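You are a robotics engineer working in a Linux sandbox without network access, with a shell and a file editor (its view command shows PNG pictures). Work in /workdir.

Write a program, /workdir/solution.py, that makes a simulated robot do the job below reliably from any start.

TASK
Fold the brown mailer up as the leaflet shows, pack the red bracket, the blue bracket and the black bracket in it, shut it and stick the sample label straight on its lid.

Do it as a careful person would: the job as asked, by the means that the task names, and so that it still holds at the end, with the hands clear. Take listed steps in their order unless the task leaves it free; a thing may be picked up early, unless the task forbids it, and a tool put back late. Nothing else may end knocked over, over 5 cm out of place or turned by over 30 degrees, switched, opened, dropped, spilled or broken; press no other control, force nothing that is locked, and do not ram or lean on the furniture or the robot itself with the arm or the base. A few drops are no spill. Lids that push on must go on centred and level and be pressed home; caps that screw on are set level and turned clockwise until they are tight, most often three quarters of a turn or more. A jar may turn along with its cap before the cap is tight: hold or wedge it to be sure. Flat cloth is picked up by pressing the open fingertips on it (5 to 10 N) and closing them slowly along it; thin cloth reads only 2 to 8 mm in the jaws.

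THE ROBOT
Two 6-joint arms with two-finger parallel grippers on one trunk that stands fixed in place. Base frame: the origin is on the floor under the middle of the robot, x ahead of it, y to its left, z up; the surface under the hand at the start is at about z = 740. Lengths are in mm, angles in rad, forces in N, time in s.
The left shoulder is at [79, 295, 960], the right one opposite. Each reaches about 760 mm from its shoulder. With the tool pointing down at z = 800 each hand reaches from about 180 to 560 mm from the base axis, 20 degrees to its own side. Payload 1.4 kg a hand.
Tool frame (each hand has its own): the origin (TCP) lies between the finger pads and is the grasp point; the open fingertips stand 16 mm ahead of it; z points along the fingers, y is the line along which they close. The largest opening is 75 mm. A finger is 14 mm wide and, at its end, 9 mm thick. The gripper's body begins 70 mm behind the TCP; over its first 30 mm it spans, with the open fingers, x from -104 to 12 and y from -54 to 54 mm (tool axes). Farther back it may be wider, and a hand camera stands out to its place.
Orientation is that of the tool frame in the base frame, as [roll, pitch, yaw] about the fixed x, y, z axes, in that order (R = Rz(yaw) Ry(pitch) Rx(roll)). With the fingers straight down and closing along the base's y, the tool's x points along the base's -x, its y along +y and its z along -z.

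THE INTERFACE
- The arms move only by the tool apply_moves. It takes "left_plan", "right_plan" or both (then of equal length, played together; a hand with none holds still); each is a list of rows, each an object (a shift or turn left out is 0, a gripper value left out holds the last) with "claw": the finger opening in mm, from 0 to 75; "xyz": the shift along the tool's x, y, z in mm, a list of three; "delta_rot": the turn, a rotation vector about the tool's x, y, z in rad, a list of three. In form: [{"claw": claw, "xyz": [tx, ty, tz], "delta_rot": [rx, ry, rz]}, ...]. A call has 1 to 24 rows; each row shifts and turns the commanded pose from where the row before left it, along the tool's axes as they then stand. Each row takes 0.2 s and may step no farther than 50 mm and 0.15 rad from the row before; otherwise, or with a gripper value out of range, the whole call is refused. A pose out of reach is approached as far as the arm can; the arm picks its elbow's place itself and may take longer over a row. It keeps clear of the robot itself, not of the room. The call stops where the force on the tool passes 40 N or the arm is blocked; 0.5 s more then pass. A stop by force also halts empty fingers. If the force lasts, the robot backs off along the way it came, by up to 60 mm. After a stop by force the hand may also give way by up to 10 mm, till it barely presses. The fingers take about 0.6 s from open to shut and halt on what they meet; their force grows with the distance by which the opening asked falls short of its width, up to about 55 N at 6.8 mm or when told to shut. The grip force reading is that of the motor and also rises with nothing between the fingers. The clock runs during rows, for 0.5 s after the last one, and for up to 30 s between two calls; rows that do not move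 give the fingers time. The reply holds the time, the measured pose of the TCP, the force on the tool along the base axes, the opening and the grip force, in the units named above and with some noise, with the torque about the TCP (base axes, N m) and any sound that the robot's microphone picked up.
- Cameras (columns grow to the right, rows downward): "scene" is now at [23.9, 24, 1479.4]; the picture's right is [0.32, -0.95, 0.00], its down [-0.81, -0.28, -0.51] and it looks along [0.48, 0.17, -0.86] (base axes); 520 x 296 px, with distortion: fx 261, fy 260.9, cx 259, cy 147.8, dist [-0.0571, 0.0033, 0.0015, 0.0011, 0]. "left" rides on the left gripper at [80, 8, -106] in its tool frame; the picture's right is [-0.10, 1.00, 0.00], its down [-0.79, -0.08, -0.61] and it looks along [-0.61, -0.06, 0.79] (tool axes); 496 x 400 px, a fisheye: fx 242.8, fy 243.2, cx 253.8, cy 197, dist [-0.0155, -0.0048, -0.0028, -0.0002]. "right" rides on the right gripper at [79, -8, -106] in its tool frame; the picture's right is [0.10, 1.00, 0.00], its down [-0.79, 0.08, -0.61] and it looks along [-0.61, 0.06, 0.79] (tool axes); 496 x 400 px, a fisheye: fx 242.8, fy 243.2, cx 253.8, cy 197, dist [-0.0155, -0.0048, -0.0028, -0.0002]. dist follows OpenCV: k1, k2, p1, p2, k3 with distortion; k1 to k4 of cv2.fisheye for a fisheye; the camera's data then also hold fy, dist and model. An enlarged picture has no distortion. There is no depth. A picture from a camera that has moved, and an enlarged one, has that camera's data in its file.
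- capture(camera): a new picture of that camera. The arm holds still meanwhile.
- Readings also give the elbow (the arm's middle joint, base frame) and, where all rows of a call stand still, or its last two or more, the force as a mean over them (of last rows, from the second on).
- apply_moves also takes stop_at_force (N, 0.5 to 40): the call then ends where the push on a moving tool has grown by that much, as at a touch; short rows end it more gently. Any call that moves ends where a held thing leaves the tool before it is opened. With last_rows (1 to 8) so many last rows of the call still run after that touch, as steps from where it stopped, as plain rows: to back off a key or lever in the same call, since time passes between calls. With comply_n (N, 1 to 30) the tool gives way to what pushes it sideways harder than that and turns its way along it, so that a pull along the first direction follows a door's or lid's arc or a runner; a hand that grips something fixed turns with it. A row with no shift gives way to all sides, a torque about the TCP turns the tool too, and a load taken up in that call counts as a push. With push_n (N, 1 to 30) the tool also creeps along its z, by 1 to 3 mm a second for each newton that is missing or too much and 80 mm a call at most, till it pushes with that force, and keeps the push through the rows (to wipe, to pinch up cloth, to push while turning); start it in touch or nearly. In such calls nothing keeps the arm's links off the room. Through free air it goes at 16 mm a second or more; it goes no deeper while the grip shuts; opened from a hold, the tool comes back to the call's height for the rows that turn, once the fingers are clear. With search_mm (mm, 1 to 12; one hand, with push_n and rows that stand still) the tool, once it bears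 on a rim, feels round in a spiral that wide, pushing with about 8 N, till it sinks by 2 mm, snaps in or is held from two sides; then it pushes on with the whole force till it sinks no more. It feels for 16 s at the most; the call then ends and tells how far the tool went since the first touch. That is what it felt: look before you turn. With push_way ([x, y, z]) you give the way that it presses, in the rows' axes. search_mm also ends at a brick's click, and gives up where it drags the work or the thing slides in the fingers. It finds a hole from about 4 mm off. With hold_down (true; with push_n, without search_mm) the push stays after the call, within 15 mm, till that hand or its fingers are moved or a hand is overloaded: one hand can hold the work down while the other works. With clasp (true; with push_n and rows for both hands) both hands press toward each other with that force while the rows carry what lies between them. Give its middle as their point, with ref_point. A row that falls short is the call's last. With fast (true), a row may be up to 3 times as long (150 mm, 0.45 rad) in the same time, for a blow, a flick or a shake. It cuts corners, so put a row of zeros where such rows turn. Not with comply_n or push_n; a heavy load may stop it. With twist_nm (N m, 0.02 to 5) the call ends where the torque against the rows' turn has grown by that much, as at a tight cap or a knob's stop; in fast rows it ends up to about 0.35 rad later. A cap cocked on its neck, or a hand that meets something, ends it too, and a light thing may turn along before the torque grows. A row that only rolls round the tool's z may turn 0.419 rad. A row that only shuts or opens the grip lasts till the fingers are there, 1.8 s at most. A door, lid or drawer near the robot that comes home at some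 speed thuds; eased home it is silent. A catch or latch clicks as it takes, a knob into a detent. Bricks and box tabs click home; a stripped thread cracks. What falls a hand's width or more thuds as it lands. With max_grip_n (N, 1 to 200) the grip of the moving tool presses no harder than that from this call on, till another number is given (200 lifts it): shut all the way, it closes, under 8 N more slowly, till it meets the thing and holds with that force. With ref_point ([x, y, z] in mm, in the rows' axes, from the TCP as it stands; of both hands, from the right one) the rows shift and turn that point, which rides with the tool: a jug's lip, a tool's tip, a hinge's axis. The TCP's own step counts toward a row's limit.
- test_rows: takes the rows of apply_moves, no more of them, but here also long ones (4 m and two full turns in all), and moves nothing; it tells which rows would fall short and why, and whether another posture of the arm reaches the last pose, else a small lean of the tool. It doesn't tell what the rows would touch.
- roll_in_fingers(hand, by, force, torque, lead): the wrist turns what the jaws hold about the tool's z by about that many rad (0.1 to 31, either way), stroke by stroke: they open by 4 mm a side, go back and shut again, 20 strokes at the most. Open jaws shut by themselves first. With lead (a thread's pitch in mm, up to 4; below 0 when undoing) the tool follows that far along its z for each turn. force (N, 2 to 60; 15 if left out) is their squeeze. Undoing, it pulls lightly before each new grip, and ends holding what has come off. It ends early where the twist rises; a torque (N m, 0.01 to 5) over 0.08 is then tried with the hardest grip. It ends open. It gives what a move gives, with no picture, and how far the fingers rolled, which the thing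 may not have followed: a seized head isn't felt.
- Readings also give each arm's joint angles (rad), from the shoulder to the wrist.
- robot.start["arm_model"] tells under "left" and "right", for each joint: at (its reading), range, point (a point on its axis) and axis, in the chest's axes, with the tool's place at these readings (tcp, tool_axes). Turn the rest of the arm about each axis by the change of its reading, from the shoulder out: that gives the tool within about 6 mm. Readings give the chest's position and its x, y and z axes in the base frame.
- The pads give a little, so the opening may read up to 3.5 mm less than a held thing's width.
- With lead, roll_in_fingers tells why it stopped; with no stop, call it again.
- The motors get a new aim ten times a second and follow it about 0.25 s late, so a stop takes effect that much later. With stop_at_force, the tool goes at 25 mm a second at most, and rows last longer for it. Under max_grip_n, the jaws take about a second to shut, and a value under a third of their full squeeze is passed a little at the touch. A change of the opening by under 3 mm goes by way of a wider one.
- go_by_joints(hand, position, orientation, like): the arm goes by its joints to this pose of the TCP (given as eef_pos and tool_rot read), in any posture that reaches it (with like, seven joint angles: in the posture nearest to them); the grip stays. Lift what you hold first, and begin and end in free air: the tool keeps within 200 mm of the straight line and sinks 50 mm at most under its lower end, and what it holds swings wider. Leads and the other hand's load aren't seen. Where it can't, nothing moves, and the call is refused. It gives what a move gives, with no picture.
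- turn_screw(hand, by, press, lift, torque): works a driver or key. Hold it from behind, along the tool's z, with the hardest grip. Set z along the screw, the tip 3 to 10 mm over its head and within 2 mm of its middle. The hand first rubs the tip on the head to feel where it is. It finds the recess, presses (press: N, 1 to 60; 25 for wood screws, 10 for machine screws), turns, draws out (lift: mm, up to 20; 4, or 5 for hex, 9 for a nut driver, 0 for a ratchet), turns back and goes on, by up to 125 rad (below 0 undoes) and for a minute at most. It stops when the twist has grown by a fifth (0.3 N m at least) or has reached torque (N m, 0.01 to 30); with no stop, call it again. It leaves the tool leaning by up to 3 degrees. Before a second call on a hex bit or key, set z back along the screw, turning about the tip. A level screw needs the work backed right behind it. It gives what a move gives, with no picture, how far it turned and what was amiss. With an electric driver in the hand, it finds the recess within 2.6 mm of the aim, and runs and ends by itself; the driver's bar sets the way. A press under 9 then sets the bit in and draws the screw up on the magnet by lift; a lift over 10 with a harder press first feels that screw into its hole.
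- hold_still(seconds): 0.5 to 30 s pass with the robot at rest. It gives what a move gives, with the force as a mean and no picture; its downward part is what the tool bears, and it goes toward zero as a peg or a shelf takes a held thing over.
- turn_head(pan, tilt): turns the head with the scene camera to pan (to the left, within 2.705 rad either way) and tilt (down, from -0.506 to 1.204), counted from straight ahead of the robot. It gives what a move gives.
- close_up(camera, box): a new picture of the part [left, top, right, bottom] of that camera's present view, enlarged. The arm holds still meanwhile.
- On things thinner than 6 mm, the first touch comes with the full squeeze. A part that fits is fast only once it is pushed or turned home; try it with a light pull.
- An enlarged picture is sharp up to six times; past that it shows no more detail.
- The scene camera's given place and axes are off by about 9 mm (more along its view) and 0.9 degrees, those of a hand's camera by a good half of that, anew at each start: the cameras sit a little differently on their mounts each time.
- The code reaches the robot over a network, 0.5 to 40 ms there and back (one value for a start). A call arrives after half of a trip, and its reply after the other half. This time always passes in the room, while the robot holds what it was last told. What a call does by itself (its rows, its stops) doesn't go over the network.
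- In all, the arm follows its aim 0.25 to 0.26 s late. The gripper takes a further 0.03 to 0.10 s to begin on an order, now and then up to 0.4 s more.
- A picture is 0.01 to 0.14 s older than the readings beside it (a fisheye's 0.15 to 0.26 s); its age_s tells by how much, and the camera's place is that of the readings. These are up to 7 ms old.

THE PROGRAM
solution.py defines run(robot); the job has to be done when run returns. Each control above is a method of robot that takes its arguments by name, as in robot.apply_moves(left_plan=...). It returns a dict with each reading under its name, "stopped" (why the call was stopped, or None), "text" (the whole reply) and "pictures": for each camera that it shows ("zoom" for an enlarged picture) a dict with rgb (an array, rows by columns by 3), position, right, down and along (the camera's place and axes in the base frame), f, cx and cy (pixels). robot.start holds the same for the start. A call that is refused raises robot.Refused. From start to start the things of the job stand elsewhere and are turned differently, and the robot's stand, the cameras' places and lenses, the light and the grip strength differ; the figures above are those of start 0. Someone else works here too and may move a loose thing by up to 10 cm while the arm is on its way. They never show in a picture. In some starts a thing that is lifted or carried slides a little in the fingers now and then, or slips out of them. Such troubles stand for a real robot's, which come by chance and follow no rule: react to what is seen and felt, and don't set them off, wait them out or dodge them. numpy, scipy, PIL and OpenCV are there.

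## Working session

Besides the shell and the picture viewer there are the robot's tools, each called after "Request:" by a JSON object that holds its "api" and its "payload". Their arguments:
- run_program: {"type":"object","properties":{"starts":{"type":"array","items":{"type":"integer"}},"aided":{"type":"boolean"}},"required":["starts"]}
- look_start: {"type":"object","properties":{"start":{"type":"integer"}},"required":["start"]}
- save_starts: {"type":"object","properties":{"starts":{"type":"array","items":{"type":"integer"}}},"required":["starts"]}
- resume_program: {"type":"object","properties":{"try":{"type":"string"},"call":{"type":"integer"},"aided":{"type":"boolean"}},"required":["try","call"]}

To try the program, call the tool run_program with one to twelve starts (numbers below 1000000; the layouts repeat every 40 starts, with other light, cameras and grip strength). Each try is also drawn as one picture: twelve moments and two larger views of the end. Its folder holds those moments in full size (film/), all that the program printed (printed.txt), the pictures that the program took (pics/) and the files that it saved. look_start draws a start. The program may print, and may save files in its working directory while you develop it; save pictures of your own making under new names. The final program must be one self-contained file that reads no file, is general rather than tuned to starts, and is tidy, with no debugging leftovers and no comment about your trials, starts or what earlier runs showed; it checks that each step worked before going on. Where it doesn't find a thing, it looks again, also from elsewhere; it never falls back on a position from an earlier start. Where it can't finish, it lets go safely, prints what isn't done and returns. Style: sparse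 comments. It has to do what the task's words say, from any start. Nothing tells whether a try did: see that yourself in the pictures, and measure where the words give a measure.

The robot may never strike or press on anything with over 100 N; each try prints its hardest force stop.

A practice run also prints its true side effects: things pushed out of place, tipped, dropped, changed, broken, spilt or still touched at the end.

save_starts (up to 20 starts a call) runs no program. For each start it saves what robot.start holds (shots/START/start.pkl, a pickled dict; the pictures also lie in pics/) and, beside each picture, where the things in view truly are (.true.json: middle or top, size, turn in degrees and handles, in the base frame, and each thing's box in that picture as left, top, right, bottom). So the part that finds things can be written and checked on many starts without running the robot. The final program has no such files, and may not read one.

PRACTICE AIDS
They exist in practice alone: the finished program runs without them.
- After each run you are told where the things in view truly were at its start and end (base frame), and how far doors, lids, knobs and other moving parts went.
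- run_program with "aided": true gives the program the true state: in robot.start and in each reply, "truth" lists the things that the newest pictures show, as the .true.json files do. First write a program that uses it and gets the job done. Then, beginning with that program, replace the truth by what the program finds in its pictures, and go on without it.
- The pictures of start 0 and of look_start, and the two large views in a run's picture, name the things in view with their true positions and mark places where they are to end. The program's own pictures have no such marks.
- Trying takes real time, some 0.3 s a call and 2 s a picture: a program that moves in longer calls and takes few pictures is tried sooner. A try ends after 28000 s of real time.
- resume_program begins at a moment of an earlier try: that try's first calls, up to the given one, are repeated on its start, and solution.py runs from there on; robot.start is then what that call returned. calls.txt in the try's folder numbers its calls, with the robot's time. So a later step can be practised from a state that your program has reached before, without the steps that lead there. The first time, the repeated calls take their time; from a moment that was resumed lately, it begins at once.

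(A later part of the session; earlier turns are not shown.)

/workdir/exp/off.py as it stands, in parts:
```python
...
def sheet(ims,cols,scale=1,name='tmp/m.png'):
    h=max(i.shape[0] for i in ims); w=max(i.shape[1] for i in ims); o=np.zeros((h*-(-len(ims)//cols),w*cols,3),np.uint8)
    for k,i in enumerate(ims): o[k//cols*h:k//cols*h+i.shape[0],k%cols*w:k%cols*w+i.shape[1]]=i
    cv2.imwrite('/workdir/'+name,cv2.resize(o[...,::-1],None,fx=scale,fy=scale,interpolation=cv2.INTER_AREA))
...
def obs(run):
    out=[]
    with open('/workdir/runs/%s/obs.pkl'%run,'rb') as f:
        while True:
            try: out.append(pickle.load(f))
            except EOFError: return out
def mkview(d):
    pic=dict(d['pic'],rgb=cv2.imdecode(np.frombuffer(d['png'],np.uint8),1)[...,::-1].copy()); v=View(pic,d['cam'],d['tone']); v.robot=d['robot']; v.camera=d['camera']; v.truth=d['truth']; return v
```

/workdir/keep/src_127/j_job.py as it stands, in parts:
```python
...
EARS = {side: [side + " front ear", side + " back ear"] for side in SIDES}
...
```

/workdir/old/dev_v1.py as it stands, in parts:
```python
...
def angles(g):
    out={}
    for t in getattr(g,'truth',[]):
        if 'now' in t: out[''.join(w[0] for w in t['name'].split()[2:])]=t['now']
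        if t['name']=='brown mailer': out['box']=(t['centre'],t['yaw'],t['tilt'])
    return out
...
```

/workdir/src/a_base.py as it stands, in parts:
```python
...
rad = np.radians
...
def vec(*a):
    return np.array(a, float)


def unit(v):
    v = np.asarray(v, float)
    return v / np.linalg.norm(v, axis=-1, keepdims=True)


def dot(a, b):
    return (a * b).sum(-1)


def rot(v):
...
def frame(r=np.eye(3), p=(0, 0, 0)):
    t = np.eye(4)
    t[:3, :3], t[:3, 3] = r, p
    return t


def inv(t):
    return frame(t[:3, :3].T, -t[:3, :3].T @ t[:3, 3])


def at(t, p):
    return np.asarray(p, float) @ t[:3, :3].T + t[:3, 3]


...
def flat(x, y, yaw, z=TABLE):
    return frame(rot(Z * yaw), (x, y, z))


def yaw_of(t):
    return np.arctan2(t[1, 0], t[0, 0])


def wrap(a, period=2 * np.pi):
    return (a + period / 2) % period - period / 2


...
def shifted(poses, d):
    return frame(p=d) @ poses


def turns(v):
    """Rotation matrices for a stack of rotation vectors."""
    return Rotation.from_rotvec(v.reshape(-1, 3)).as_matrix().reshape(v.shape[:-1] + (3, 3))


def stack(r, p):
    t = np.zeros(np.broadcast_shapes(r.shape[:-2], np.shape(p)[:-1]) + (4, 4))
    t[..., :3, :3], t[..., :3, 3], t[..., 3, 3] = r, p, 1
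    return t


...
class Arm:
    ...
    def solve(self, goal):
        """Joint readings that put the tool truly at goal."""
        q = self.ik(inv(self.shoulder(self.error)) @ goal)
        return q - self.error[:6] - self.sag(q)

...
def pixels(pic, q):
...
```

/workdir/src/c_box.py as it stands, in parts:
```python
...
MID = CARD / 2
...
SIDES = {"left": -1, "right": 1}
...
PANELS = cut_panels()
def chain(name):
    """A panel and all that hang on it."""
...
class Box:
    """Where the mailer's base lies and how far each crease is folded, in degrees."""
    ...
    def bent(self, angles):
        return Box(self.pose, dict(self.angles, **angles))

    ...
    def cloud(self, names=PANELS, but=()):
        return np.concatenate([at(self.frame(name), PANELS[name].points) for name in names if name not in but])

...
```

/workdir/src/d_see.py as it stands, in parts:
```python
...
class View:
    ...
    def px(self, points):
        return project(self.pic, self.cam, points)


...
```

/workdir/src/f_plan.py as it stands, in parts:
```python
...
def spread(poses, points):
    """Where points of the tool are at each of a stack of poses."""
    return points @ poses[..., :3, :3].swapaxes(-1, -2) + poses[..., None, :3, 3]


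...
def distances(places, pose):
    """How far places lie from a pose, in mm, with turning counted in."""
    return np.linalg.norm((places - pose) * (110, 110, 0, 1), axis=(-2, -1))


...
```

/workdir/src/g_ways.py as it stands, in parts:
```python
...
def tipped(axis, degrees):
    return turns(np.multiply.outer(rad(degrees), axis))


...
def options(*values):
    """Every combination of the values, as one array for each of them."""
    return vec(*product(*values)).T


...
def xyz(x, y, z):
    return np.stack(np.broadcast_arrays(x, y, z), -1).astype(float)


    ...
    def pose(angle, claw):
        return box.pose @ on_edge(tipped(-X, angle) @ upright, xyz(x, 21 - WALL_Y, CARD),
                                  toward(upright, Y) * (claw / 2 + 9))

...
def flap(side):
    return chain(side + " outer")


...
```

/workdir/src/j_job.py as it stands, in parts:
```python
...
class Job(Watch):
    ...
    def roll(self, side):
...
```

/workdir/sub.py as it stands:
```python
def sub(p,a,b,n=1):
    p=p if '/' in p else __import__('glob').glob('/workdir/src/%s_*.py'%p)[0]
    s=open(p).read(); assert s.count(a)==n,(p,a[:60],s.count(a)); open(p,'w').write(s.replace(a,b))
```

View /workdir/tmp/m.png

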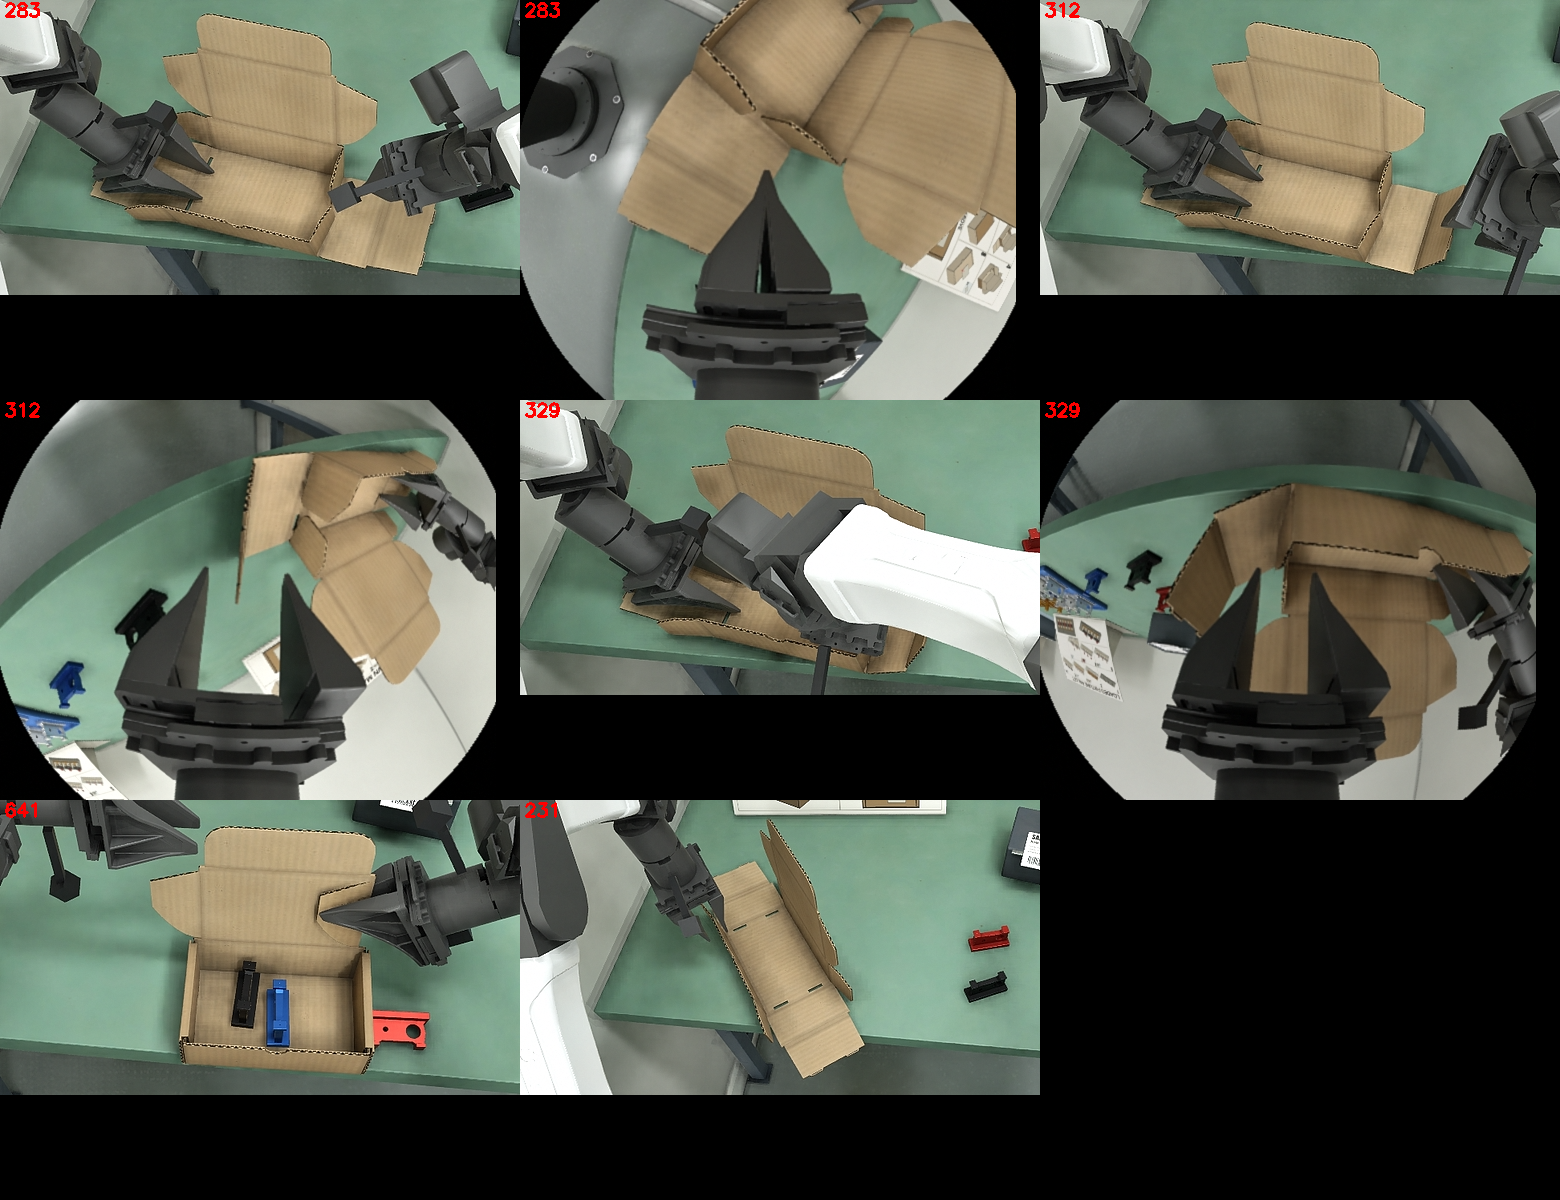

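```bash
cd /workdir; cp -r src keep/src_128; cat src/e_cal.py | sed -n 1,119p | grep -n "def \|find_blank" ; grep -n "def zoom_box" -A12 src/e_cal.py; cat build.py
cat > src/hz_fit.py <<'E'


# ---------------------------------------------------------------- reading the mailer's pose and folds from pictures

PARTS = list(PANELS)
CREASES = PARTS[1:]
HANGS = np.array([[part in chain(name) for name in CREASES] for part in PARTS])


def cut_rims():
    """Short stretches of the panels' rims: panel, middle, half of the stretch, and the panel hinged there or 0."""
    rims = []
    for k, (name, panel) in enumerate(PANELS.items()):
        hinged = [j for j, part in enumerate(PARTS) if j and name in (part, PANELS[part].parent)]
        for a, b in zip(panel.outline, np.roll(panel.outline, -1, 0)):
            count = round(np.linalg.norm(b - a) / 17)
            for s in (np.arange(count) + 0.5) / max(count, 1):
                p = a + s * (b - a)
                on = [j for j in hinged if abs(at(inv(PANELS[PARTS[j]].seat) @ panel.seat, p)[0]) < 0.5]
                rims.append((k, p, (b - a) / count / 2, max(on, default=0)))
    return map(np.array, zip(*rims))


RIM_PART, RIM_POINT, RIM_HALF, RIM_HINGE = cut_rims()
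RIM_AXES = np.stack([0 * RIM_HALF, unit(RIM_HALF), np.cross(unit(RIM_HALF), Z), 0 * RIM_HALF + Z], 1)
STENCILS = [cv2.fillPoly(np.zeros((256, 256), np.uint8), [np.int32(p.outline[:, 1::-1] + 128.5)], 1) > 0
            for p in PANELS.values()]


def all_frames(box):
    """Stacks of all the panels' frames, and of their folds; a box may hold stacks of angles."""
    folds = np.stack(np.broadcast_arrays(0, *(box.angles[name] for name in CREASES)), -1)
    frames = np.stack(np.broadcast_arrays(*map(box.frame, PARTS)), -3)
    return frames.reshape(-1, len(PARTS), 4, 4), folds.reshape(-1, len(PARTS))


def in_sight(frames, points, eye):
    """Whether no panel stands between each point and the eye."""
    clear, back = np.ones(points.shape[:2], bool), np.float32(np.linalg.inv(frames))
    points = np.float32(np.concatenate([points, np.ones(points.shape[:2] + (1,))], -1)).swapaxes(1, 2)
    for k, stencil in enumerate(STENCILS):
        p, e = back[:, k, :3] @ points, back[:, k, :3] @ np.float32(np.r_[eye, 1])
        n, m = np.nonzero(p[:, 2] * np.sign(e[:, 2:]) < -2.2)
        p, e = p[n, :, m], e[n]
        cells = np.clip(p[:, :2] + (e - p)[:, :2] * p[:, 2:] / (p - e)[:, 2:] + 128.5, 0, 255).astype(int)
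        hit = stencil[cells[:, 0], cells[:, 1]]
        clear[n[hit], m[hit]] = False
    return clear


class Sight:
    """A view made ready for matching shapes of the mailer against it."""

    def __init__(self, view):
        self.view, self.eye = view, view.cam[:3, 3]
        hidden = np.zeros(view.light.shape, np.uint8)
        for corners in view.robot:
            corners = corners[at(inv(view.cam), corners)[:, 2] > 10]
            if len(corners) > 2:
                cv2.fillConvexPoly(hidden, cv2.convexHull(np.clip(view.px(corners), -3000, 3000).astype(np.int32)), 1)
        card = np.clip((view.card - 0.2) / 0.6, 0, 1) * (view.red < 0.9) * (view.light > 0.12)
        bench = (view.green > 0.5) & (view.light > 0.25) & ~view.bluish
        other_things = ~bench & (card < 0.4) & ((hidden > 0) | (view.light < 0.45) | view.bluish | (view.red >= 0.9))
        known = 1 - cv2.morphologyEx(np.float32(other_things), cv2.MORPH_OPEN, np.ones((5, 5)))
        self.layers = np.dstack([card, np.log(view.light + 0.15), cv2.erode(known, np.ones((3, 3)))]).astype(np.float32)
        self.vote = cv2.resize(np.float32((2 * card - 1) * ~other_things), None, fx=0.5, fy=0.5, interpolation=cv2.INTER_AREA)

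    def cover(self, frames):
        """The pixels of the vote that each of the shapes covers."""
        rims = [np.int32(np.clip(self.view.px(spread(frames[:, k], panel.rim)), -999, 1999) * 4 - 2)
                for k, panel in enumerate(PANELS.values())]
        for polygons in zip(*rims):
            mask = np.zeros(self.vote.shape, np.uint8)
            for polygon in polygons:
                cv2.fillPoly(mask, [polygon], 1, shift=3)
            yield mask

    def rims(self, frames, folds, shifts=(0,)):
        """For the stretches of rim in sight: how well the picture bears them out when shifted outward by some pixels."""
        r = frames[:, RIM_PART, :3]
        points = (r[..., :3] @ RIM_POINT[..., None])[..., 0] + r[..., 3]
        n, m = np.nonzero(in_sight(frames, points, self.eye) & ((RIM_HINGE == 0) | (folds[:, RIM_HINGE] > 35)))
        points, axes = points[n, m], RIM_AXES[m] @ r[n, m, :, :3].swapaxes(1, 2)
        uv, along, out, up = np.moveaxis(self.view.px(points[:, None] + axes), 1, 0)
        along, out, up = along - uv, out - uv, up - uv
        normal = unit(along[:, ::-1] * (1, -1) + 1e-9)
        normal *= np.sign(dot(normal, out) + 1e-9)[:, None]
        band = MID * np.abs(dot(normal, up))[:, None]
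        across = np.concatenate([band * k + d + shifts for k, d in ((-1, -1.6), (0, 0), (1, -1.2), (1, 1.2))], 1)
        spots = (uv[:, None, None] + across[:, None, :, None] * normal[:, None, None]
                 + (along * np.linalg.norm(RIM_HALF[m], axis=1)[:, None])[:, None, None] * np.linspace(-0.8, 0.8, 5)[:, None, None])
        found = cv2.remap(self.layers, np.float32(spots).reshape(len(n), -1, 2), None, cv2.INTER_LINEAR) if len(n) else np.zeros(0)
        card, light, known = found.reshape(len(n), 5, 4, len(shifts), 3).mean(1).transpose(3, 1, 0, 2)
        cut = ((RIM_HINGE[m] == 0) & (dot(axes[:, 2], unit(self.eye - points)) > 0.15))[:, None]
        outline = card[2] - card[3]
        dashes = (np.minimum(light[0], light[3]) - light[1]) / 0.2 * cut
        step = np.abs(light[2] - light[3]) / 0.3
        on_card = np.clip(np.maximum(dashes, np.minimum(step, 0.6)), 0, 1) * np.minimum(card[0], card[3])
        support = np.maximum(outline, on_card) * (known.min(0) > 0.6)
        slope = (dot(normal[:, None], np.stack([out, up], 1))[..., None] * axes[:, 2:]).sum(1)
        length = np.linalg.norm(along, axis=1) * 2 * np.linalg.norm(RIM_HALF[m], axis=1)
        return n, m, points, slope, length, support, known.min(0) > 0.6

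    def score(self, frames, folds):
        """How well each shape matches, roughly in square millimetres."""
        scale = min(self.view.pic["f"] / np.linalg.norm(frames[0, 0, :3, 3] - self.eye), 9)
        area = vec(*[cv2.sumElems(self.vote * mask)[0] for mask in self.cover(frames)]) * 4
        n, _, _, _, length, support, known = self.rims(frames, folds, vec(-1.2, 0, 1.2))
        edges = np.bincount(n, length * (support.max(1, initial=0) - 0.3) * known.all(1), len(frames))
        return (area / scale + 8 * edges) / scale * min(scale, 1)
E
```

```text
9:def survey_poses(arm, eye, bench, blank, count):
39:def adjust(rig, placings):
43:    def add(key, values):
54:    def edge_term(k, blank, sight, key):
59:        def term(x):
71:    def tip_term(hand, tip, seen):
74:        def term(x):
109:def zoom_box(rig, points, pad=6):
116:def sight_from_head(rig, blank):
109:def zoom_box(rig, points, pad=6):
110-    """The part of the scene picture that holds these points."""
111-    eye = rig.eyes["scene"]
112-    uv = project(eye.corrected(eye.pic), camera_pose(eye.pic) @ nudge(eye.error), points)
113-    return np.r_[np.maximum(uv.min(0) - pad, 0), np.minimum(uv.max(0) + pad, (519, 295))]
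114-
115-
116-def sight_from_head(rig, blank):
117-    view = rig.look("scene", zoom_box(rig, at(blank, np.c_[OUTLINE, 0 * OUTLINE[:, 0]]), 12))
118-    sight = sight_blank(view, blank)
119-    return [dict(sight, pic=view.raw, camera="scene")] if sight else []
import sys,glob,base64,zlib
parts=sorted(glob.glob('src/[a-y]_*.py'))
s=''.join(open(p).read() for p in parts)
for extra in sys.argv[1:]:
    if extra.endswith('.state'): s+='\nSTATE=globals().get("STATE",[])+[%r]\n'%base64.b64encode(zlib.compress(open(extra,'rb').read())).decode()
    else: s+='\n\n'+open(extra).read()
open('solution.py','w').write(s)
compile(s,'solution.py','exec')
```

```bash
cd /workdir; cat >> src/hz_fit.py <<'E'


def score(sights, box):
    frames, folds = all_frames(box)
    return sum(sight.score(frames, folds) for sight in sights)


def surprise(box, prior, doubt):
    return sum(60 * np.log1p(((box.angles[name] - prior.angles[name]) / max(doubt[name], 6)) ** 2) for name in CREASES)


def scan(sights, box, name, prior, doubt):
    """Tries a crease through its range; a side flap is tried as a whole."""
    if name.endswith("outer"):
        outer, slope = options(range(0, 97, 8), range(0, 181, 15))
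        top = np.where(slope < 70, slope, np.maximum(slope / 2 - 10, 45))
        trials = dict(zip(chain(name), (outer, top, slope - top)))
    else:
        trials = {name: np.arange(-20 * name.endswith("ear"), 175 if name.endswith("wing") else 115, 4.0)}
    boxes = box.bent({k: np.r_[v, box.angles[k], prior.angles[k]] for k, v in trials.items()})
    best = np.argmax(score(sights, boxes) - surprise(boxes, prior, doubt))
    return box.bent({k: boxes.angles[k][best] for k in trials})


def refine(sights, box, prior, doubt, reaches):
    """Draws the rims onto the edges near them. Also gives each fold's remaining doubt, and how much of each
    panel's rim has been found and missed (mm)."""
    count = 3 + len(CREASES)
    slack = np.r_[25, 25, 0.2, rad([doubt[name] for name in CREASES]),
                  np.concatenate([np.repeat((0.4, 0.001) if s.view.camera == "scene" else (1.2, 0.005), 3) for s in sights])]
    for reach in reaches:
        frames, folds = all_frames(box)
        shifts, rows, offsets, weights = np.arange(-reach, reach + 0.1, 0.5), [], [], []
        tally = np.zeros((2, len(PARTS)))
        for k, sight in enumerate(sights):
            _, m, points, slope, length, support, known = sight.rims(frames, folds, shifts)
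            liking = support * (1 - 0.3 * (shifts / reach) ** 2)
            best = liking.max(1, initial=0)
            peak = np.maximum(liking - 0.8 * best[:, None], 0) * (np.abs(shifts - shifts[liking.argmax(1), None]) < 2.1)
            scale = np.linalg.norm(slope, axis=1)
            row = np.zeros((len(m), len(slack)))
            row[:, :2], row[:, 2] = slope[:, :2], np.cross(points - box.pose[:3, 3], slope)[:, 2]
            row[:, 3:count] = HANGS[RIM_PART[m]] * dot(np.cross(points[:, None] - frames[0, 1:, :3, 3], slope[:, None]),
                                                       -frames[0, 1:, :3, 1])
            row[:, count + 6 * k:][:, :6] = np.c_[slope, np.cross(points - sight.eye, slope)]
            noise = np.hypot(0.7, 0.7 * scale)
            rows.append(row / noise[:, None])
            offsets.append(peak @ shifts / (peak.sum(1) + 1e-9) / noise)
            weights.append(np.clip((best - 0.3) / 0.5, 0, 1) * np.minimum(length / 10, 1))
            for j, share in enumerate((best > 0.45, (best < 0.25) & known.all(1))):
                tally[j] += np.bincount(RIM_PART[m], share * length / np.maximum(scale, 1), len(PARTS))
        rows, offsets, weights = np.concatenate(rows) * slack, np.concatenate(offsets), np.concatenate(weights)
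        away = np.r_[(box.pose - prior.pose)[:2, 3], wrap(yaw_of(box.pose) - yaw_of(prior.pose)),
                     rad([box.angles[name] - prior.angles[name] for name in CREASES]), np.zeros(len(slack) - count)] / slack
        x = np.zeros(len(slack))
        for spread_ in (reach, reach / 2, 1.2, 1.2):
            w, pull = weights / (1 + ((offsets - rows @ x) / spread_) ** 2), 1 / (1 + ((away + x) / 3) ** 2)
            normal = rows.T * w @ rows + np.diag(pull)
            x = np.linalg.solve(normal, rows.T * w @ offsets - pull * away)
        x = x * slack
        box = Box(shifted(box.pose @ flat(0, 0, x[2], 0), (*x[:2], 0)),
                  {name: box.angles[name] + d for name, d in zip(CREASES, np.degrees(x[3:]))})
    left = np.degrees(np.sqrt(np.diag(np.linalg.inv(normal))) * slack)[3:count]
    return box, dict(zip(CREASES, left)), dict(zip(PARTS, tally.T))


def handle(name):
    return name.replace("top", "outer").replace("inner", "outer")


def match(sights, box, prior, doubt):
    """The mailer's shape near a guess. Creases are searched where in doubt or where the pictures disagree."""
    wanted = {handle(name) for name in CREASES if doubt[name] > 7}
    box, left, tally = refine(sights, box, prior, doubt, (7, 4))
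    for again in range(3):
        wanted |= {handle(name) for name in CREASES if tally[name][1] > max(20, 0.5 * tally[name][0]) and doubt[name] > 1.5}
        before = box
        for name in [name for name in CREASES if name in wanted]:
            box = scan(sights, box, name, prior, doubt)
        jumped = {name for name in CREASES if abs(box.angles[name] - before.angles[name]) > 5}
        doubt = dict(doubt, **{name: max(doubt[name], 20) for name in jumped})
        box, left, tally = refine(sights, box, prior, doubt, (4, 3))
        if not jumped:
            break
        wanted = set()
    return box, left, tally
E
python3 - <<'E'
from sub import sub
sub('c','''        self.points = np.pad(np.array(rim + inside), ((0, 0), (0, 1)))''','''        self.points = np.pad(np.array(rim + inside), ((0, 0), (0, 1)))
        self.rim = self.points[:len(rim)]''')
sub('c','''    return frame(rot(-Y * rad(degrees)))''','''    return stack(tipped(-Y, degrees), 0 * X)''')
sub('g','''def tipped(axis, degrees):
    return turns(np.multiply.outer(rad(degrees), axis))


''','')
sub('a','''def stack(r, p):''','''def tipped(axis, degrees):
    return turns(np.multiply.outer(rad(degrees), axis))


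def stack(r, p):''')
E
cat sub.py; git -C /workdir status 2>/dev/null | head -1; mv src/i_watch.py src/m_watch.py; mv src/j_job.py src/n_job.py; mv src/hz_fit.py src/i_fit.py; ls src
cat > tmp/ev.py <<'E'
exec(open('/workdir/exp/off.py').read())
import sys,os
def sh(n): return ''.join(w[0] for w in n.split()) if ' ' in n else n
def setup(o):
    P=Box(*o['prior'][:2]); d=dict.fromkeys(CREASES,3.0); d.update(o['prior'][2])
    for s in o['locked']: d.update({n:1.0 for n in flap(s)+EARS[s]}); d.update({s+' top':1.4,s+' inner':1.4})
    return [Sight(mkview(v)) for v in o['views']],P,d
def errs(b,o):
    T=Box(*o['true'][:2]); seen=o['true'][2]; e={}
    for n in CREASES:
        if n in seen and not n.endswith(('top','inner')): e[n]=b.angles[n]-T.angles[n]
    for s in SIDES:
        if all(n in seen for n in flap(s)): e[s+' slope']=sum(b.angles[n]-T.angles[n] for n in flap(s))
    return (inv(T.pose)@b.pose)[:2,3],np.degrees(wrap(yaw_of(b.pose)-yaw_of(T.pose))),e
def draw(S,b,T=None):
    ims=[]
    for s in S:
        im=cv2.resize(s.view.pic['rgb'],None,fx=2,fy=2,interpolation=cv2.INTER_CUBIC)
        im[cv2.resize(s.layers[...,2],None,fx=2,fy=2)<0.5,2]=200
        if T is not None:
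            for p in s.view.px(T.cloud()[:0]): pass
            n,m,p,sl,L,sup,kn=s.rims(*all_frames(T),vec(0))
            for u in s.view.px(p): cv2.circle(im,tuple(np.int32(u*2+1)),1,(255,255,255),-1)
        n,m,p,sl,L,sup,kn=s.rims(*all_frames(b),vec(-1,0,1))
        for u,q,k in zip(s.view.px(p),sup.max(1),kn.all(1)): cv2.circle(im,tuple(np.int32(u*2+1)),2,(0,255,0) if q>.45 else (255,255,0) if q>.25 else (255,0,0) if k else (0,0,255),-1)
        ims.append(im)
    return ims
def one(r,o,show=False):
    t=time.time(); S,P,d=setup(o); b,left,tally=match(S,P,P,d); dp,da,e=errs(b,o); T=Box(*o['true'][:2]); t=time.time()-t
    bad=np.abs(dp).max()>3.5 or abs(da)>2 or any(abs(v)>(5 if n in('front','back') else 12) for n,v in e.items())
    if bad or show: print(r[:3],r[9:],o['call'],o['step'][:7],len(S),'d0=%.0f'%distances(P.pose,T.pose),'tilt%d'%o['true'][3] if o['true'][3]>2 else '',dp.round(),'%.0f'%da,' '.join('%s%+.0f(%.0f>%.0f s%.0f)'%(sh(n),v,P.angles.get(n,0),T.angles.get(n,0),left.get(n,0)) for n,v in e.items() if abs(v)>(3 if show else 5 if n in('front','back') else 12))[:110],'sc%+.0f'%(score(S,b)-score(S,T))[0],'%.1fs'%t,flush=True)
    return S,b,T,dp,da,e,bad,t
if __name__=='__main__':
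  if sys.argv[1]=='show':
    ims=[]
    for a in sys.argv[2:]:
        r,s,c=a.split(':'); r='%s_start%s'%(r,s); o=[o for o in obs(r) if o['kind']=='box' and o['call']==int(c)][0]
        S,b,T,*_=one(r,o,True); ims+=draw(S,b,T)
    sheet(ims,2 if len(ims)<5 else 3,0.9 if len(ims)<5 else 0.6)
  else:
    R=[]
    for r in sys.argv[1:]:
        for o in obs(r):
            if o['kind']=='box': R.append(one(r,o)[3:])
    print('n',len(R),'bad',sum(r[3] for r in R),'t %.2f'%np.mean([r[4] for r in R]),'pos',np.median([r[0] for r in R],0),np.percentile(np.abs([r[0] for r in R]),90,0),'yaw %.1f'%np.percentile(np.abs([r[1] for r in R]),90))
    print(' '.join('%s %.1f/%.1f'%(sh(n),np.median([r[2][n] for r in R if n in r[2]]),np.percentile([abs(r[2][n]) for r in R if n in r[2]],90)) for n in sorted({n for r in R for n in r[2]})))
E
export OMP_NUM_THREADS=1; python3 tmp/ev.py 128_start16; python3 tmp/ev.py show 128:16:283 128:16:312
```

```text
def sub(p,a,b,n=1):
    p=p if '/' in p else __import__('glob').glob('/workdir/src/%s_*.py'%p)[0]
    s=open(p).read(); assert s.count(a)==n,(p,a[:60],s.count(a)); open(p,'w').write(s.replace(a,b))
a_base.py
b_rig.py
c_box.py
d_see.py
e_cal.py
f_plan.py
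g_ways.py
h_find.py
i_fit.py
m_watch.py
n_job.py
128 16 283 close_s 2 d0=0  [ 0. -1.] -0  sc+5569 0.3s
128 16 312 close_s 2 d0=0  [-0. -1.] -0  sc+282 1.0sTraceback (most recent call last):
  File "/workdir/tmp/ev.py", line 44, in <module>
    if o['kind']=='box': R.append(one(r,o)[3:])
                                  ~~~^^^^^
  File "/workdir/tmp/ev.py", line 29, in one
    t=time.time(); S,P,d=setup(o); b,left,tally=match(S,P,P,d); dp,da,e=errs(b,o); T=Box(*o['true'][:2]); t=time.time()-t
                                                ~~~~~^^^^^^^^^
  File "<string>", line 189, in match
  File "<string>", line 131, in scan
  File "<string>", line 115, in score
  File "<string>", line 115, in <genexpr>
  File "<string>", line 108, in score
  File "<string>", line 92, in rims
cv2.error: OpenCV(4.12.0) /io/opencv/modules/imgproc/src/imgwarp.cpp:1713: error: (-215:Assertion failed) dst.cols < SHRT_MAX && dst.rows < SHRT_MAX && src.cols < SHRT_MAX && src.rows < SHRT_MAX in function 'remap'
```

View /workdir/tmp/m.png

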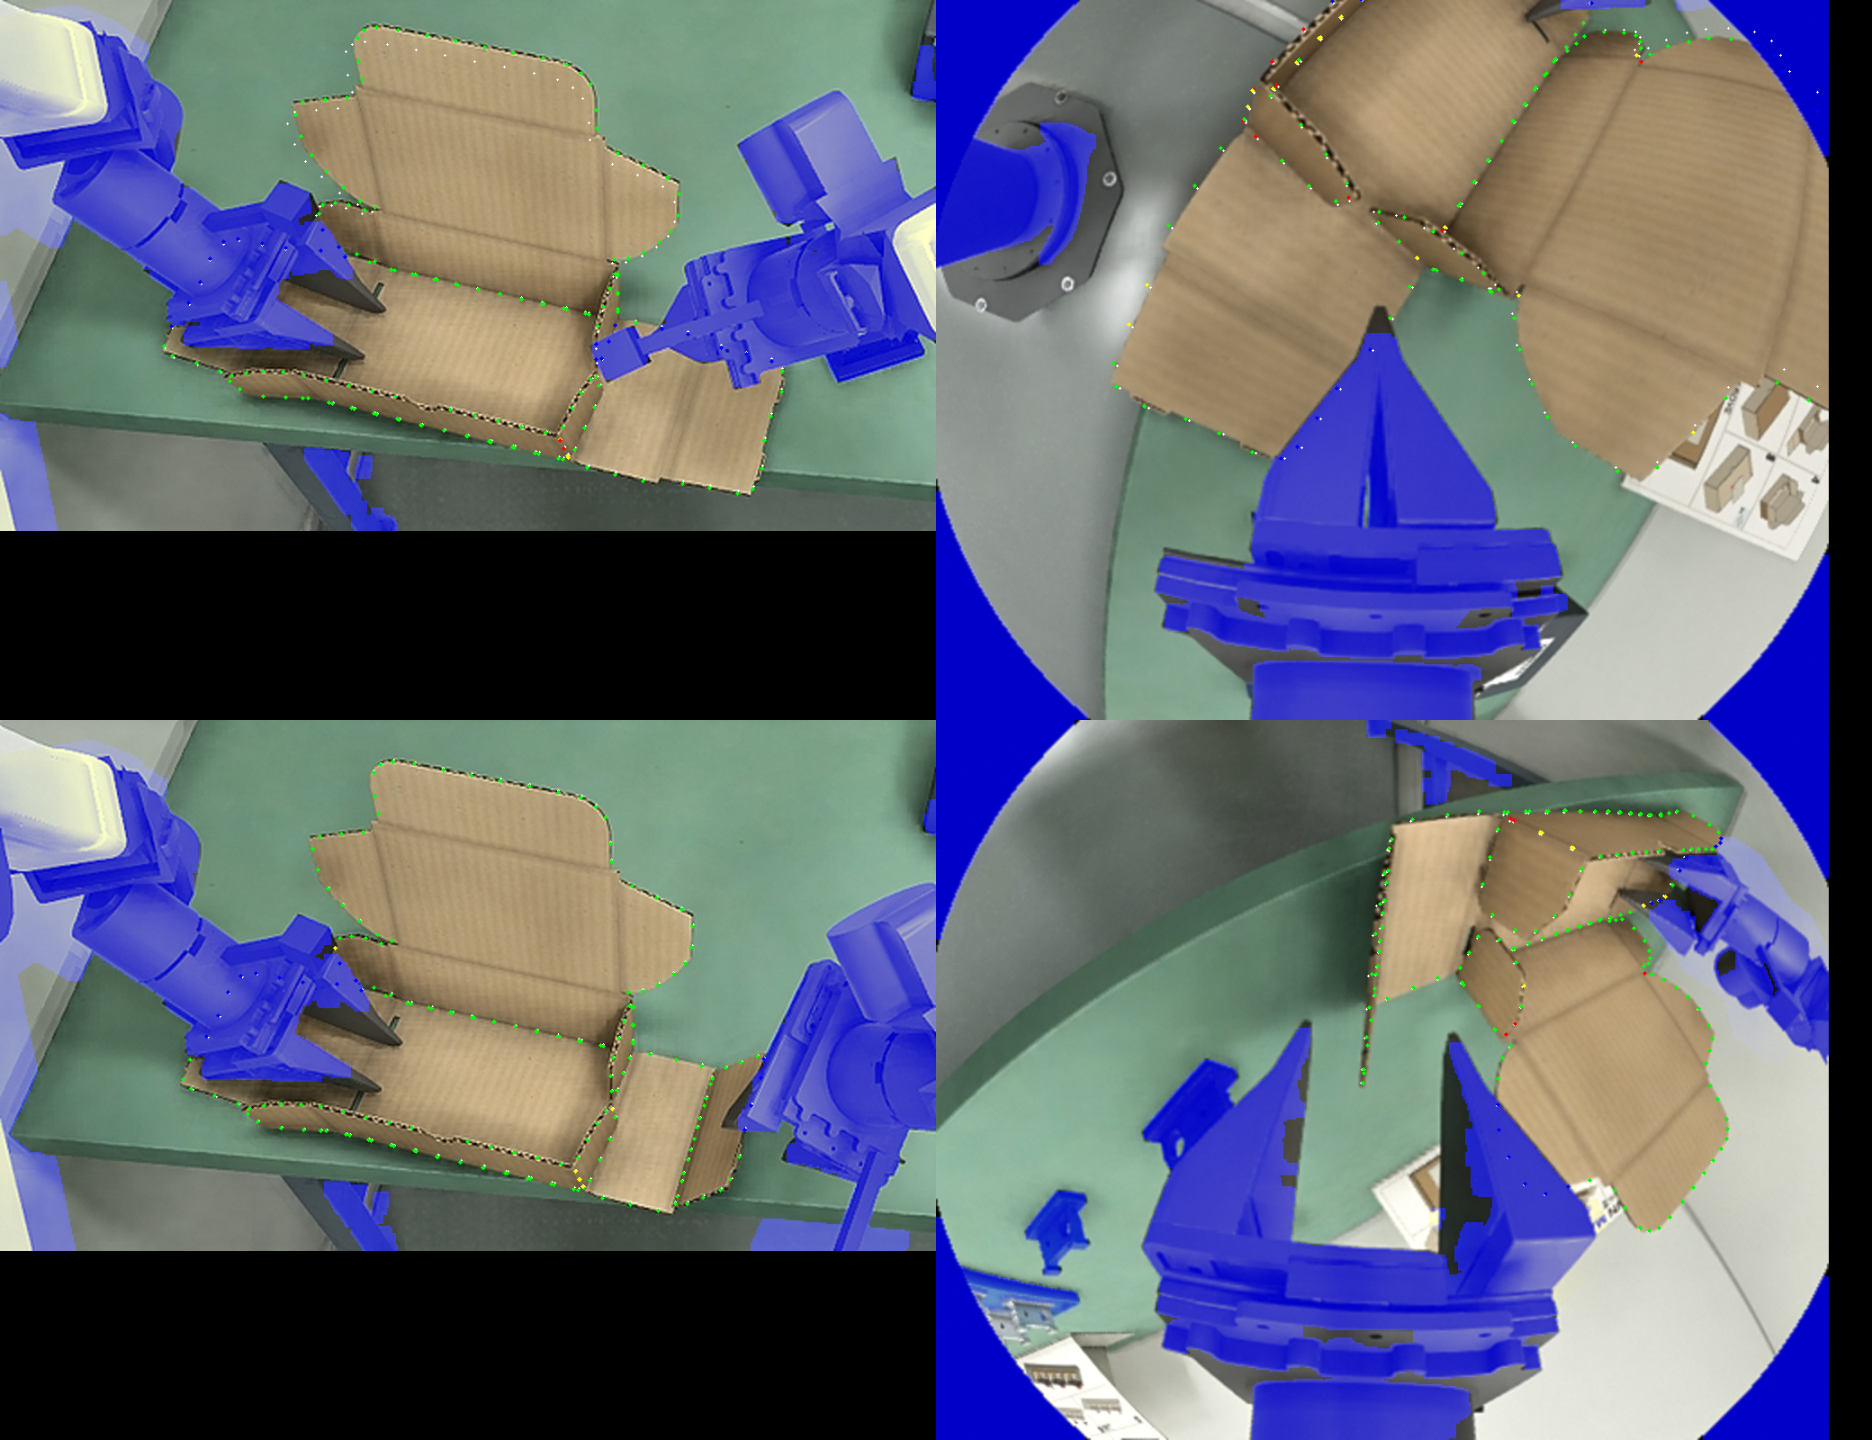

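```bash
cd /workdir; python3 - <<'E'
from sub import sub
sub('i','''        found = cv2.remap(self.layers, np.float32(spots).reshape(len(n), -1, 2), None, cv2.INTER_LINEAR) if len(n) else np.zeros(0)
        card, light, known = found.reshape(len(n), 5, 4, len(shifts), 3).mean(1).transpose(3, 1, 0, 2)
''','''        card, light, known = self.read(spots).reshape(len(n), 5, 4, len(shifts), 3).mean(1).transpose(3, 1, 0, 2)
''')
sub('i','''    def cover(self''','''    def read(self, spots):
        count = spots.size // 2
        spots = np.resize(np.float32(spots), (count // 1000 + 1, 1000, 2))
        return cv2.remap(self.layers, spots, None, cv2.INTER_LINEAR).reshape(-1, 3)[:count]

    def cover(self''')
sub('i','(view.card - 0.2) / 0.6','(view.card - 0.35) / 0.45')
E
export OMP_NUM_THREADS=1; (python3 tmp/ev.py 128_start{16,6,38,12} > tmp/a.txt 2>&1 & python3 tmp/ev.py 128_start{9,4,2,19} > tmp/b.txt 2>&1; wait); cat tmp/a.txt tmp/b.txt
```

```text
128 16 591 pack 3 d0=62  [48. -1.] 0  sc-53355 5.3s
128 16 726 shut 3 d0=13  [-2. -2.] -0 tuck+28(88>53 s2) lw-15(90>103 s1) sc+14808 0.9s
128 16 764 stick 3 d0=63  [-10.  59.] 10 lw-23(103>103 s1) sc-14824 3.8s
128 6 149 lift_fr 3 d0=30  [ -0. -27.] -1 front+38(52>49 s2) sc-27670 14.6s
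128 6 428 close_s 2 d0=6  [-0.  0.] -0 rs-26(0>0 s0) sc+4418 1.8s
128 6 727 fold_fl 3 d0=33  [ 0. -1.] -1 rw+12(103>103 s1) sc+4452 1.4s
128 6 748 shut 3 d0=0  [ 0. -1.] -1 rw+12(103>103 s1) sc+6201 2.4s
128 38 152 lift_fr 3 d0=29  [  3. -14.] -1 front+16(52>47 s1) sc-14107 12.9s
128 38 218 set_fro 3 d0=0  [ 1. -1.] -0 rfe+12(0>-13 s1) sc-302 0.4s
128 38 372 close_s 2 d0=0  [1. 0.] 0 rbe+19(-11>-11 s6) sc+369 0.6s
128 38 434 close_s 2 d0=14  [ 1. -0.] 0 rbe+25(-11>-11 s4) sc+4603 1.6s
n 215 bad 11 t 0.82 pos [-0.   -0.53] [1.23 1.41] yaw 0.7
back -0.0/1.0 front -0.2/1.0 lbe 0.1/0.7 lfe 0.0/1.3 lo 0.2/1.2 ls -0.3/1.4 lw 0.3/1.6 lid 0.3/1.5 rbe 0.0/3.9 rfe 0.0/1.2 ro -0.0/0.9 rs 0.0/2.1 rw 0.3/2.7 tuck 0.4/1.6
128 9 246 lift_fr 3 d0=26  [  1. -17.] -1 front+19(52>48 s1) sc-16074 8.3s
128 9 658 close_s 2 d0=1  [ 1. -0.] 0 rs-12(0>0 s0) sc+94 1.4s
128 9 797 fold_fl 3 d0=37  [-19.   1.] 1 rw-154(172>155 s4) sc-24804 4.6s
128 9 804 fold_fl 3 d0=450  [-166. -350.] 95  sc-95864 5.8s
128 9 807 fold_fl 2 d0=0  [ 0. -8.] -0  sc-1673 3.5s
128 9 828 fold_fl 3 d0=0  [ 0. -8.] -0  sc-2294 6.6s
128 9 835 fold_fl 2 d0=0  [ 0. -8.] -0  sc-3023 3.2s
128 9 856 fold_fl 3 d0=0  [-0. 11.] 1  sc+5871 5.6s
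128 4 461 close_s 2 d0=0  [-0.  0.] -0 rbe+19(-14>-14 s4) sc+141 1.5s
128 4 479 close_s 2 d0=0  [-0.  0.] -0 rbe+22(-14>-14 s5) sc+521 1.3s
128 4 535 close_s 2 d0=6  [-1.  0.] -0 rbe+21(-14>-14 s3) sc+919 2.3s
128 2 167 lift_fr 3 d0=26  [  3. -32.] -0 front+65(52>50 s1) sc-24278 13.1s
128 2 365 close_s 2 d0=0  [-0. -1.] -0 lfe+13(88>76 s1) sc+1933 0.4s
128 2 467 close_s 2 d0=0  [-0. -1.] -0 rbe+51(-11>-11 s8) sc+2981 0.6s
128 2 485 close_s 2 d0=9  [ 0. -0.] -0 lo+15(51>24 s1) ls+24(0>0 s0) sc-1135 0.9s
128 19 224 lift_fr 3 d0=46  [-11. -55.] -0 front+99(15>16 s1) lo+16(1>0 s15) lfe+22(-0>-0 s2) lw+22(0>0 s3) ls+37(0>0 s0) sc-44704 13.2s
128 19 276 lift_fr 3 d0=21  [  9. -23.] -0 front+38(52>48 s1) back+9(-0>-0 s2) lo+27(0>-0 s2) sc-20383 10.2s
n 237 bad 17 t 1.01 pos [-0.03 -0.08] [1.15 1.84] yaw 0.7
back 0.0/1.0 front -0.4/1.4 lbe 0.0/1.1 lfe 0.1/1.3 lo 0.1/1.0 ls -0.3/1.4 lw 0.4/1.6 lid 0.4/1.5 rbe 0.0/1.4 rfe 0.1/1.2 ro -0.1/0.7 rs 0.0/1.6 rw 0.0/1.7 tuck 0.9/1.4
```

```bash
cd /workdir; python3 - <<'E'
from sub import sub
sub('i','''    return frames.reshape(-1, len(PARTS), 4, 4), folds.reshape(-1, len(PARTS))''','''    frames = frames.reshape(-1, len(PARTS), 4, 4)
    return frames, np.broadcast_to(folds, frames.shape[:2])''')
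sub('i','''    def cover(self, frames):
        """The pixels of the vote that each of the shapes covers."""
''','''    def cover(self, frames):
        """How much more card than bench each of the shapes covers, roughly in square millimetres."""
        areas = []
''')
sub('i','''            yield mask
''','''            areas.append(4 * cv2.sumElems(self.vote * mask)[0])
        return np.array(areas) / self.scale / max(self.scale, 1)
''')
sub('i','''        scale = min(self.view.pic["f"] / np.linalg.norm(frames[0, 0, :3, 3] - self.eye), 9)
        area = vec(*[cv2.sumElems(self.vote * mask)[0] for mask in self.cover(frames)]) * 4
''','')
sub('i','''        return (area / scale + 8 * edges) / scale * min(scale, 1)''','''        return self.cover(frames) + 8 * edges / max(self.scale, 1)''')
sub('i','''    def __init__(self, view):
        self.view, self.eye = view, view.cam[:3, 3]
''','''    def __init__(self, view, box):
        self.view, self.eye = view, view.cam[:3, 3]
        self.scale = view.pic["f"] / np.linalg.norm(box.pose[:3, 3] - self.eye)
''')
sub('i','''def handle(name):''','''def locate(sights, box, steps):
    """Slides and turns the mailer to where it covers most card, on ever finer grids."""
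    middle = frame(p=at(inv(box.pose), box.cloud().mean(0)) * (1, 1, 0))
    for step, count in steps:
        x, y, yaw = options(*[range(-count, count + 1)] * 3) * step
        poses = box.pose @ middle @ stack(tipped(Z, yaw * 0.45), xyz(x, y, 0)) @ inv(middle)
        frames = all_frames(box.moved(poses))[0]
        covered = sum(sight.cover(frames) for sight in sights)
        box = box.moved(poses[np.argmax(covered - 2 * distances(poses, box.pose))])
    return box


def lost(tally, names=PARTS):
    found, missed = np.sum([tally[name] for name in names], 0)
    return missed / (found + missed + 1)


def handle(name):''')
sub('i','''    box, left, tally = refine(sights, box, prior, doubt, (7, 4))
''','''    sure = [name for name in PARTS if not any(name in chain(parent) for parent in wanted)]
    start = box
    box, left, tally = refine(sights, box, prior, doubt, (7, 4))
    if lost(tally, sure) > 0.15:
        moved = locate(sights, start, ((28, 3), (14, 2), (6, 2), (3, 1)))
        other_fit = refine(sights, moved, moved, doubt, (7, 4))
        if score(sights, other_fit[0]) > score(sights, box):
            (box, left, tally), prior = other_fit, prior.moved(moved.pose)
''')
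sub('tmp/ev.py','Sight(mkview(v))','Sight(mkview(v),P)')
sub('tmp/ev.py',"'%.1fs'%t,flush","'lost%.2f'%lost(tally),'%.1fs'%t,flush")
E
export OMP_NUM_THREADS=1; python3 tmp/ev.py show 128:38:372 128:2:467 128:2:485
```

```text
128 38 372 close_s 2 d0=0  [1. 0.] 0 rbe+19(-11>-11 s6) sc+109 lost0.05 0.8s
128 2 467 close_s 2 d0=0  [-0. -1.] -0 rbe+51(-11>-11 s8) sc+3156 lost0.03 0.6s
128 2 485 close_s 2 d0=9  [ 0. -0.] -0 lo+15(51>24 s1) lfe+10(88>76 s1) ls+24(0>0 s0) sc-1031 lost0.06 0.9s
```

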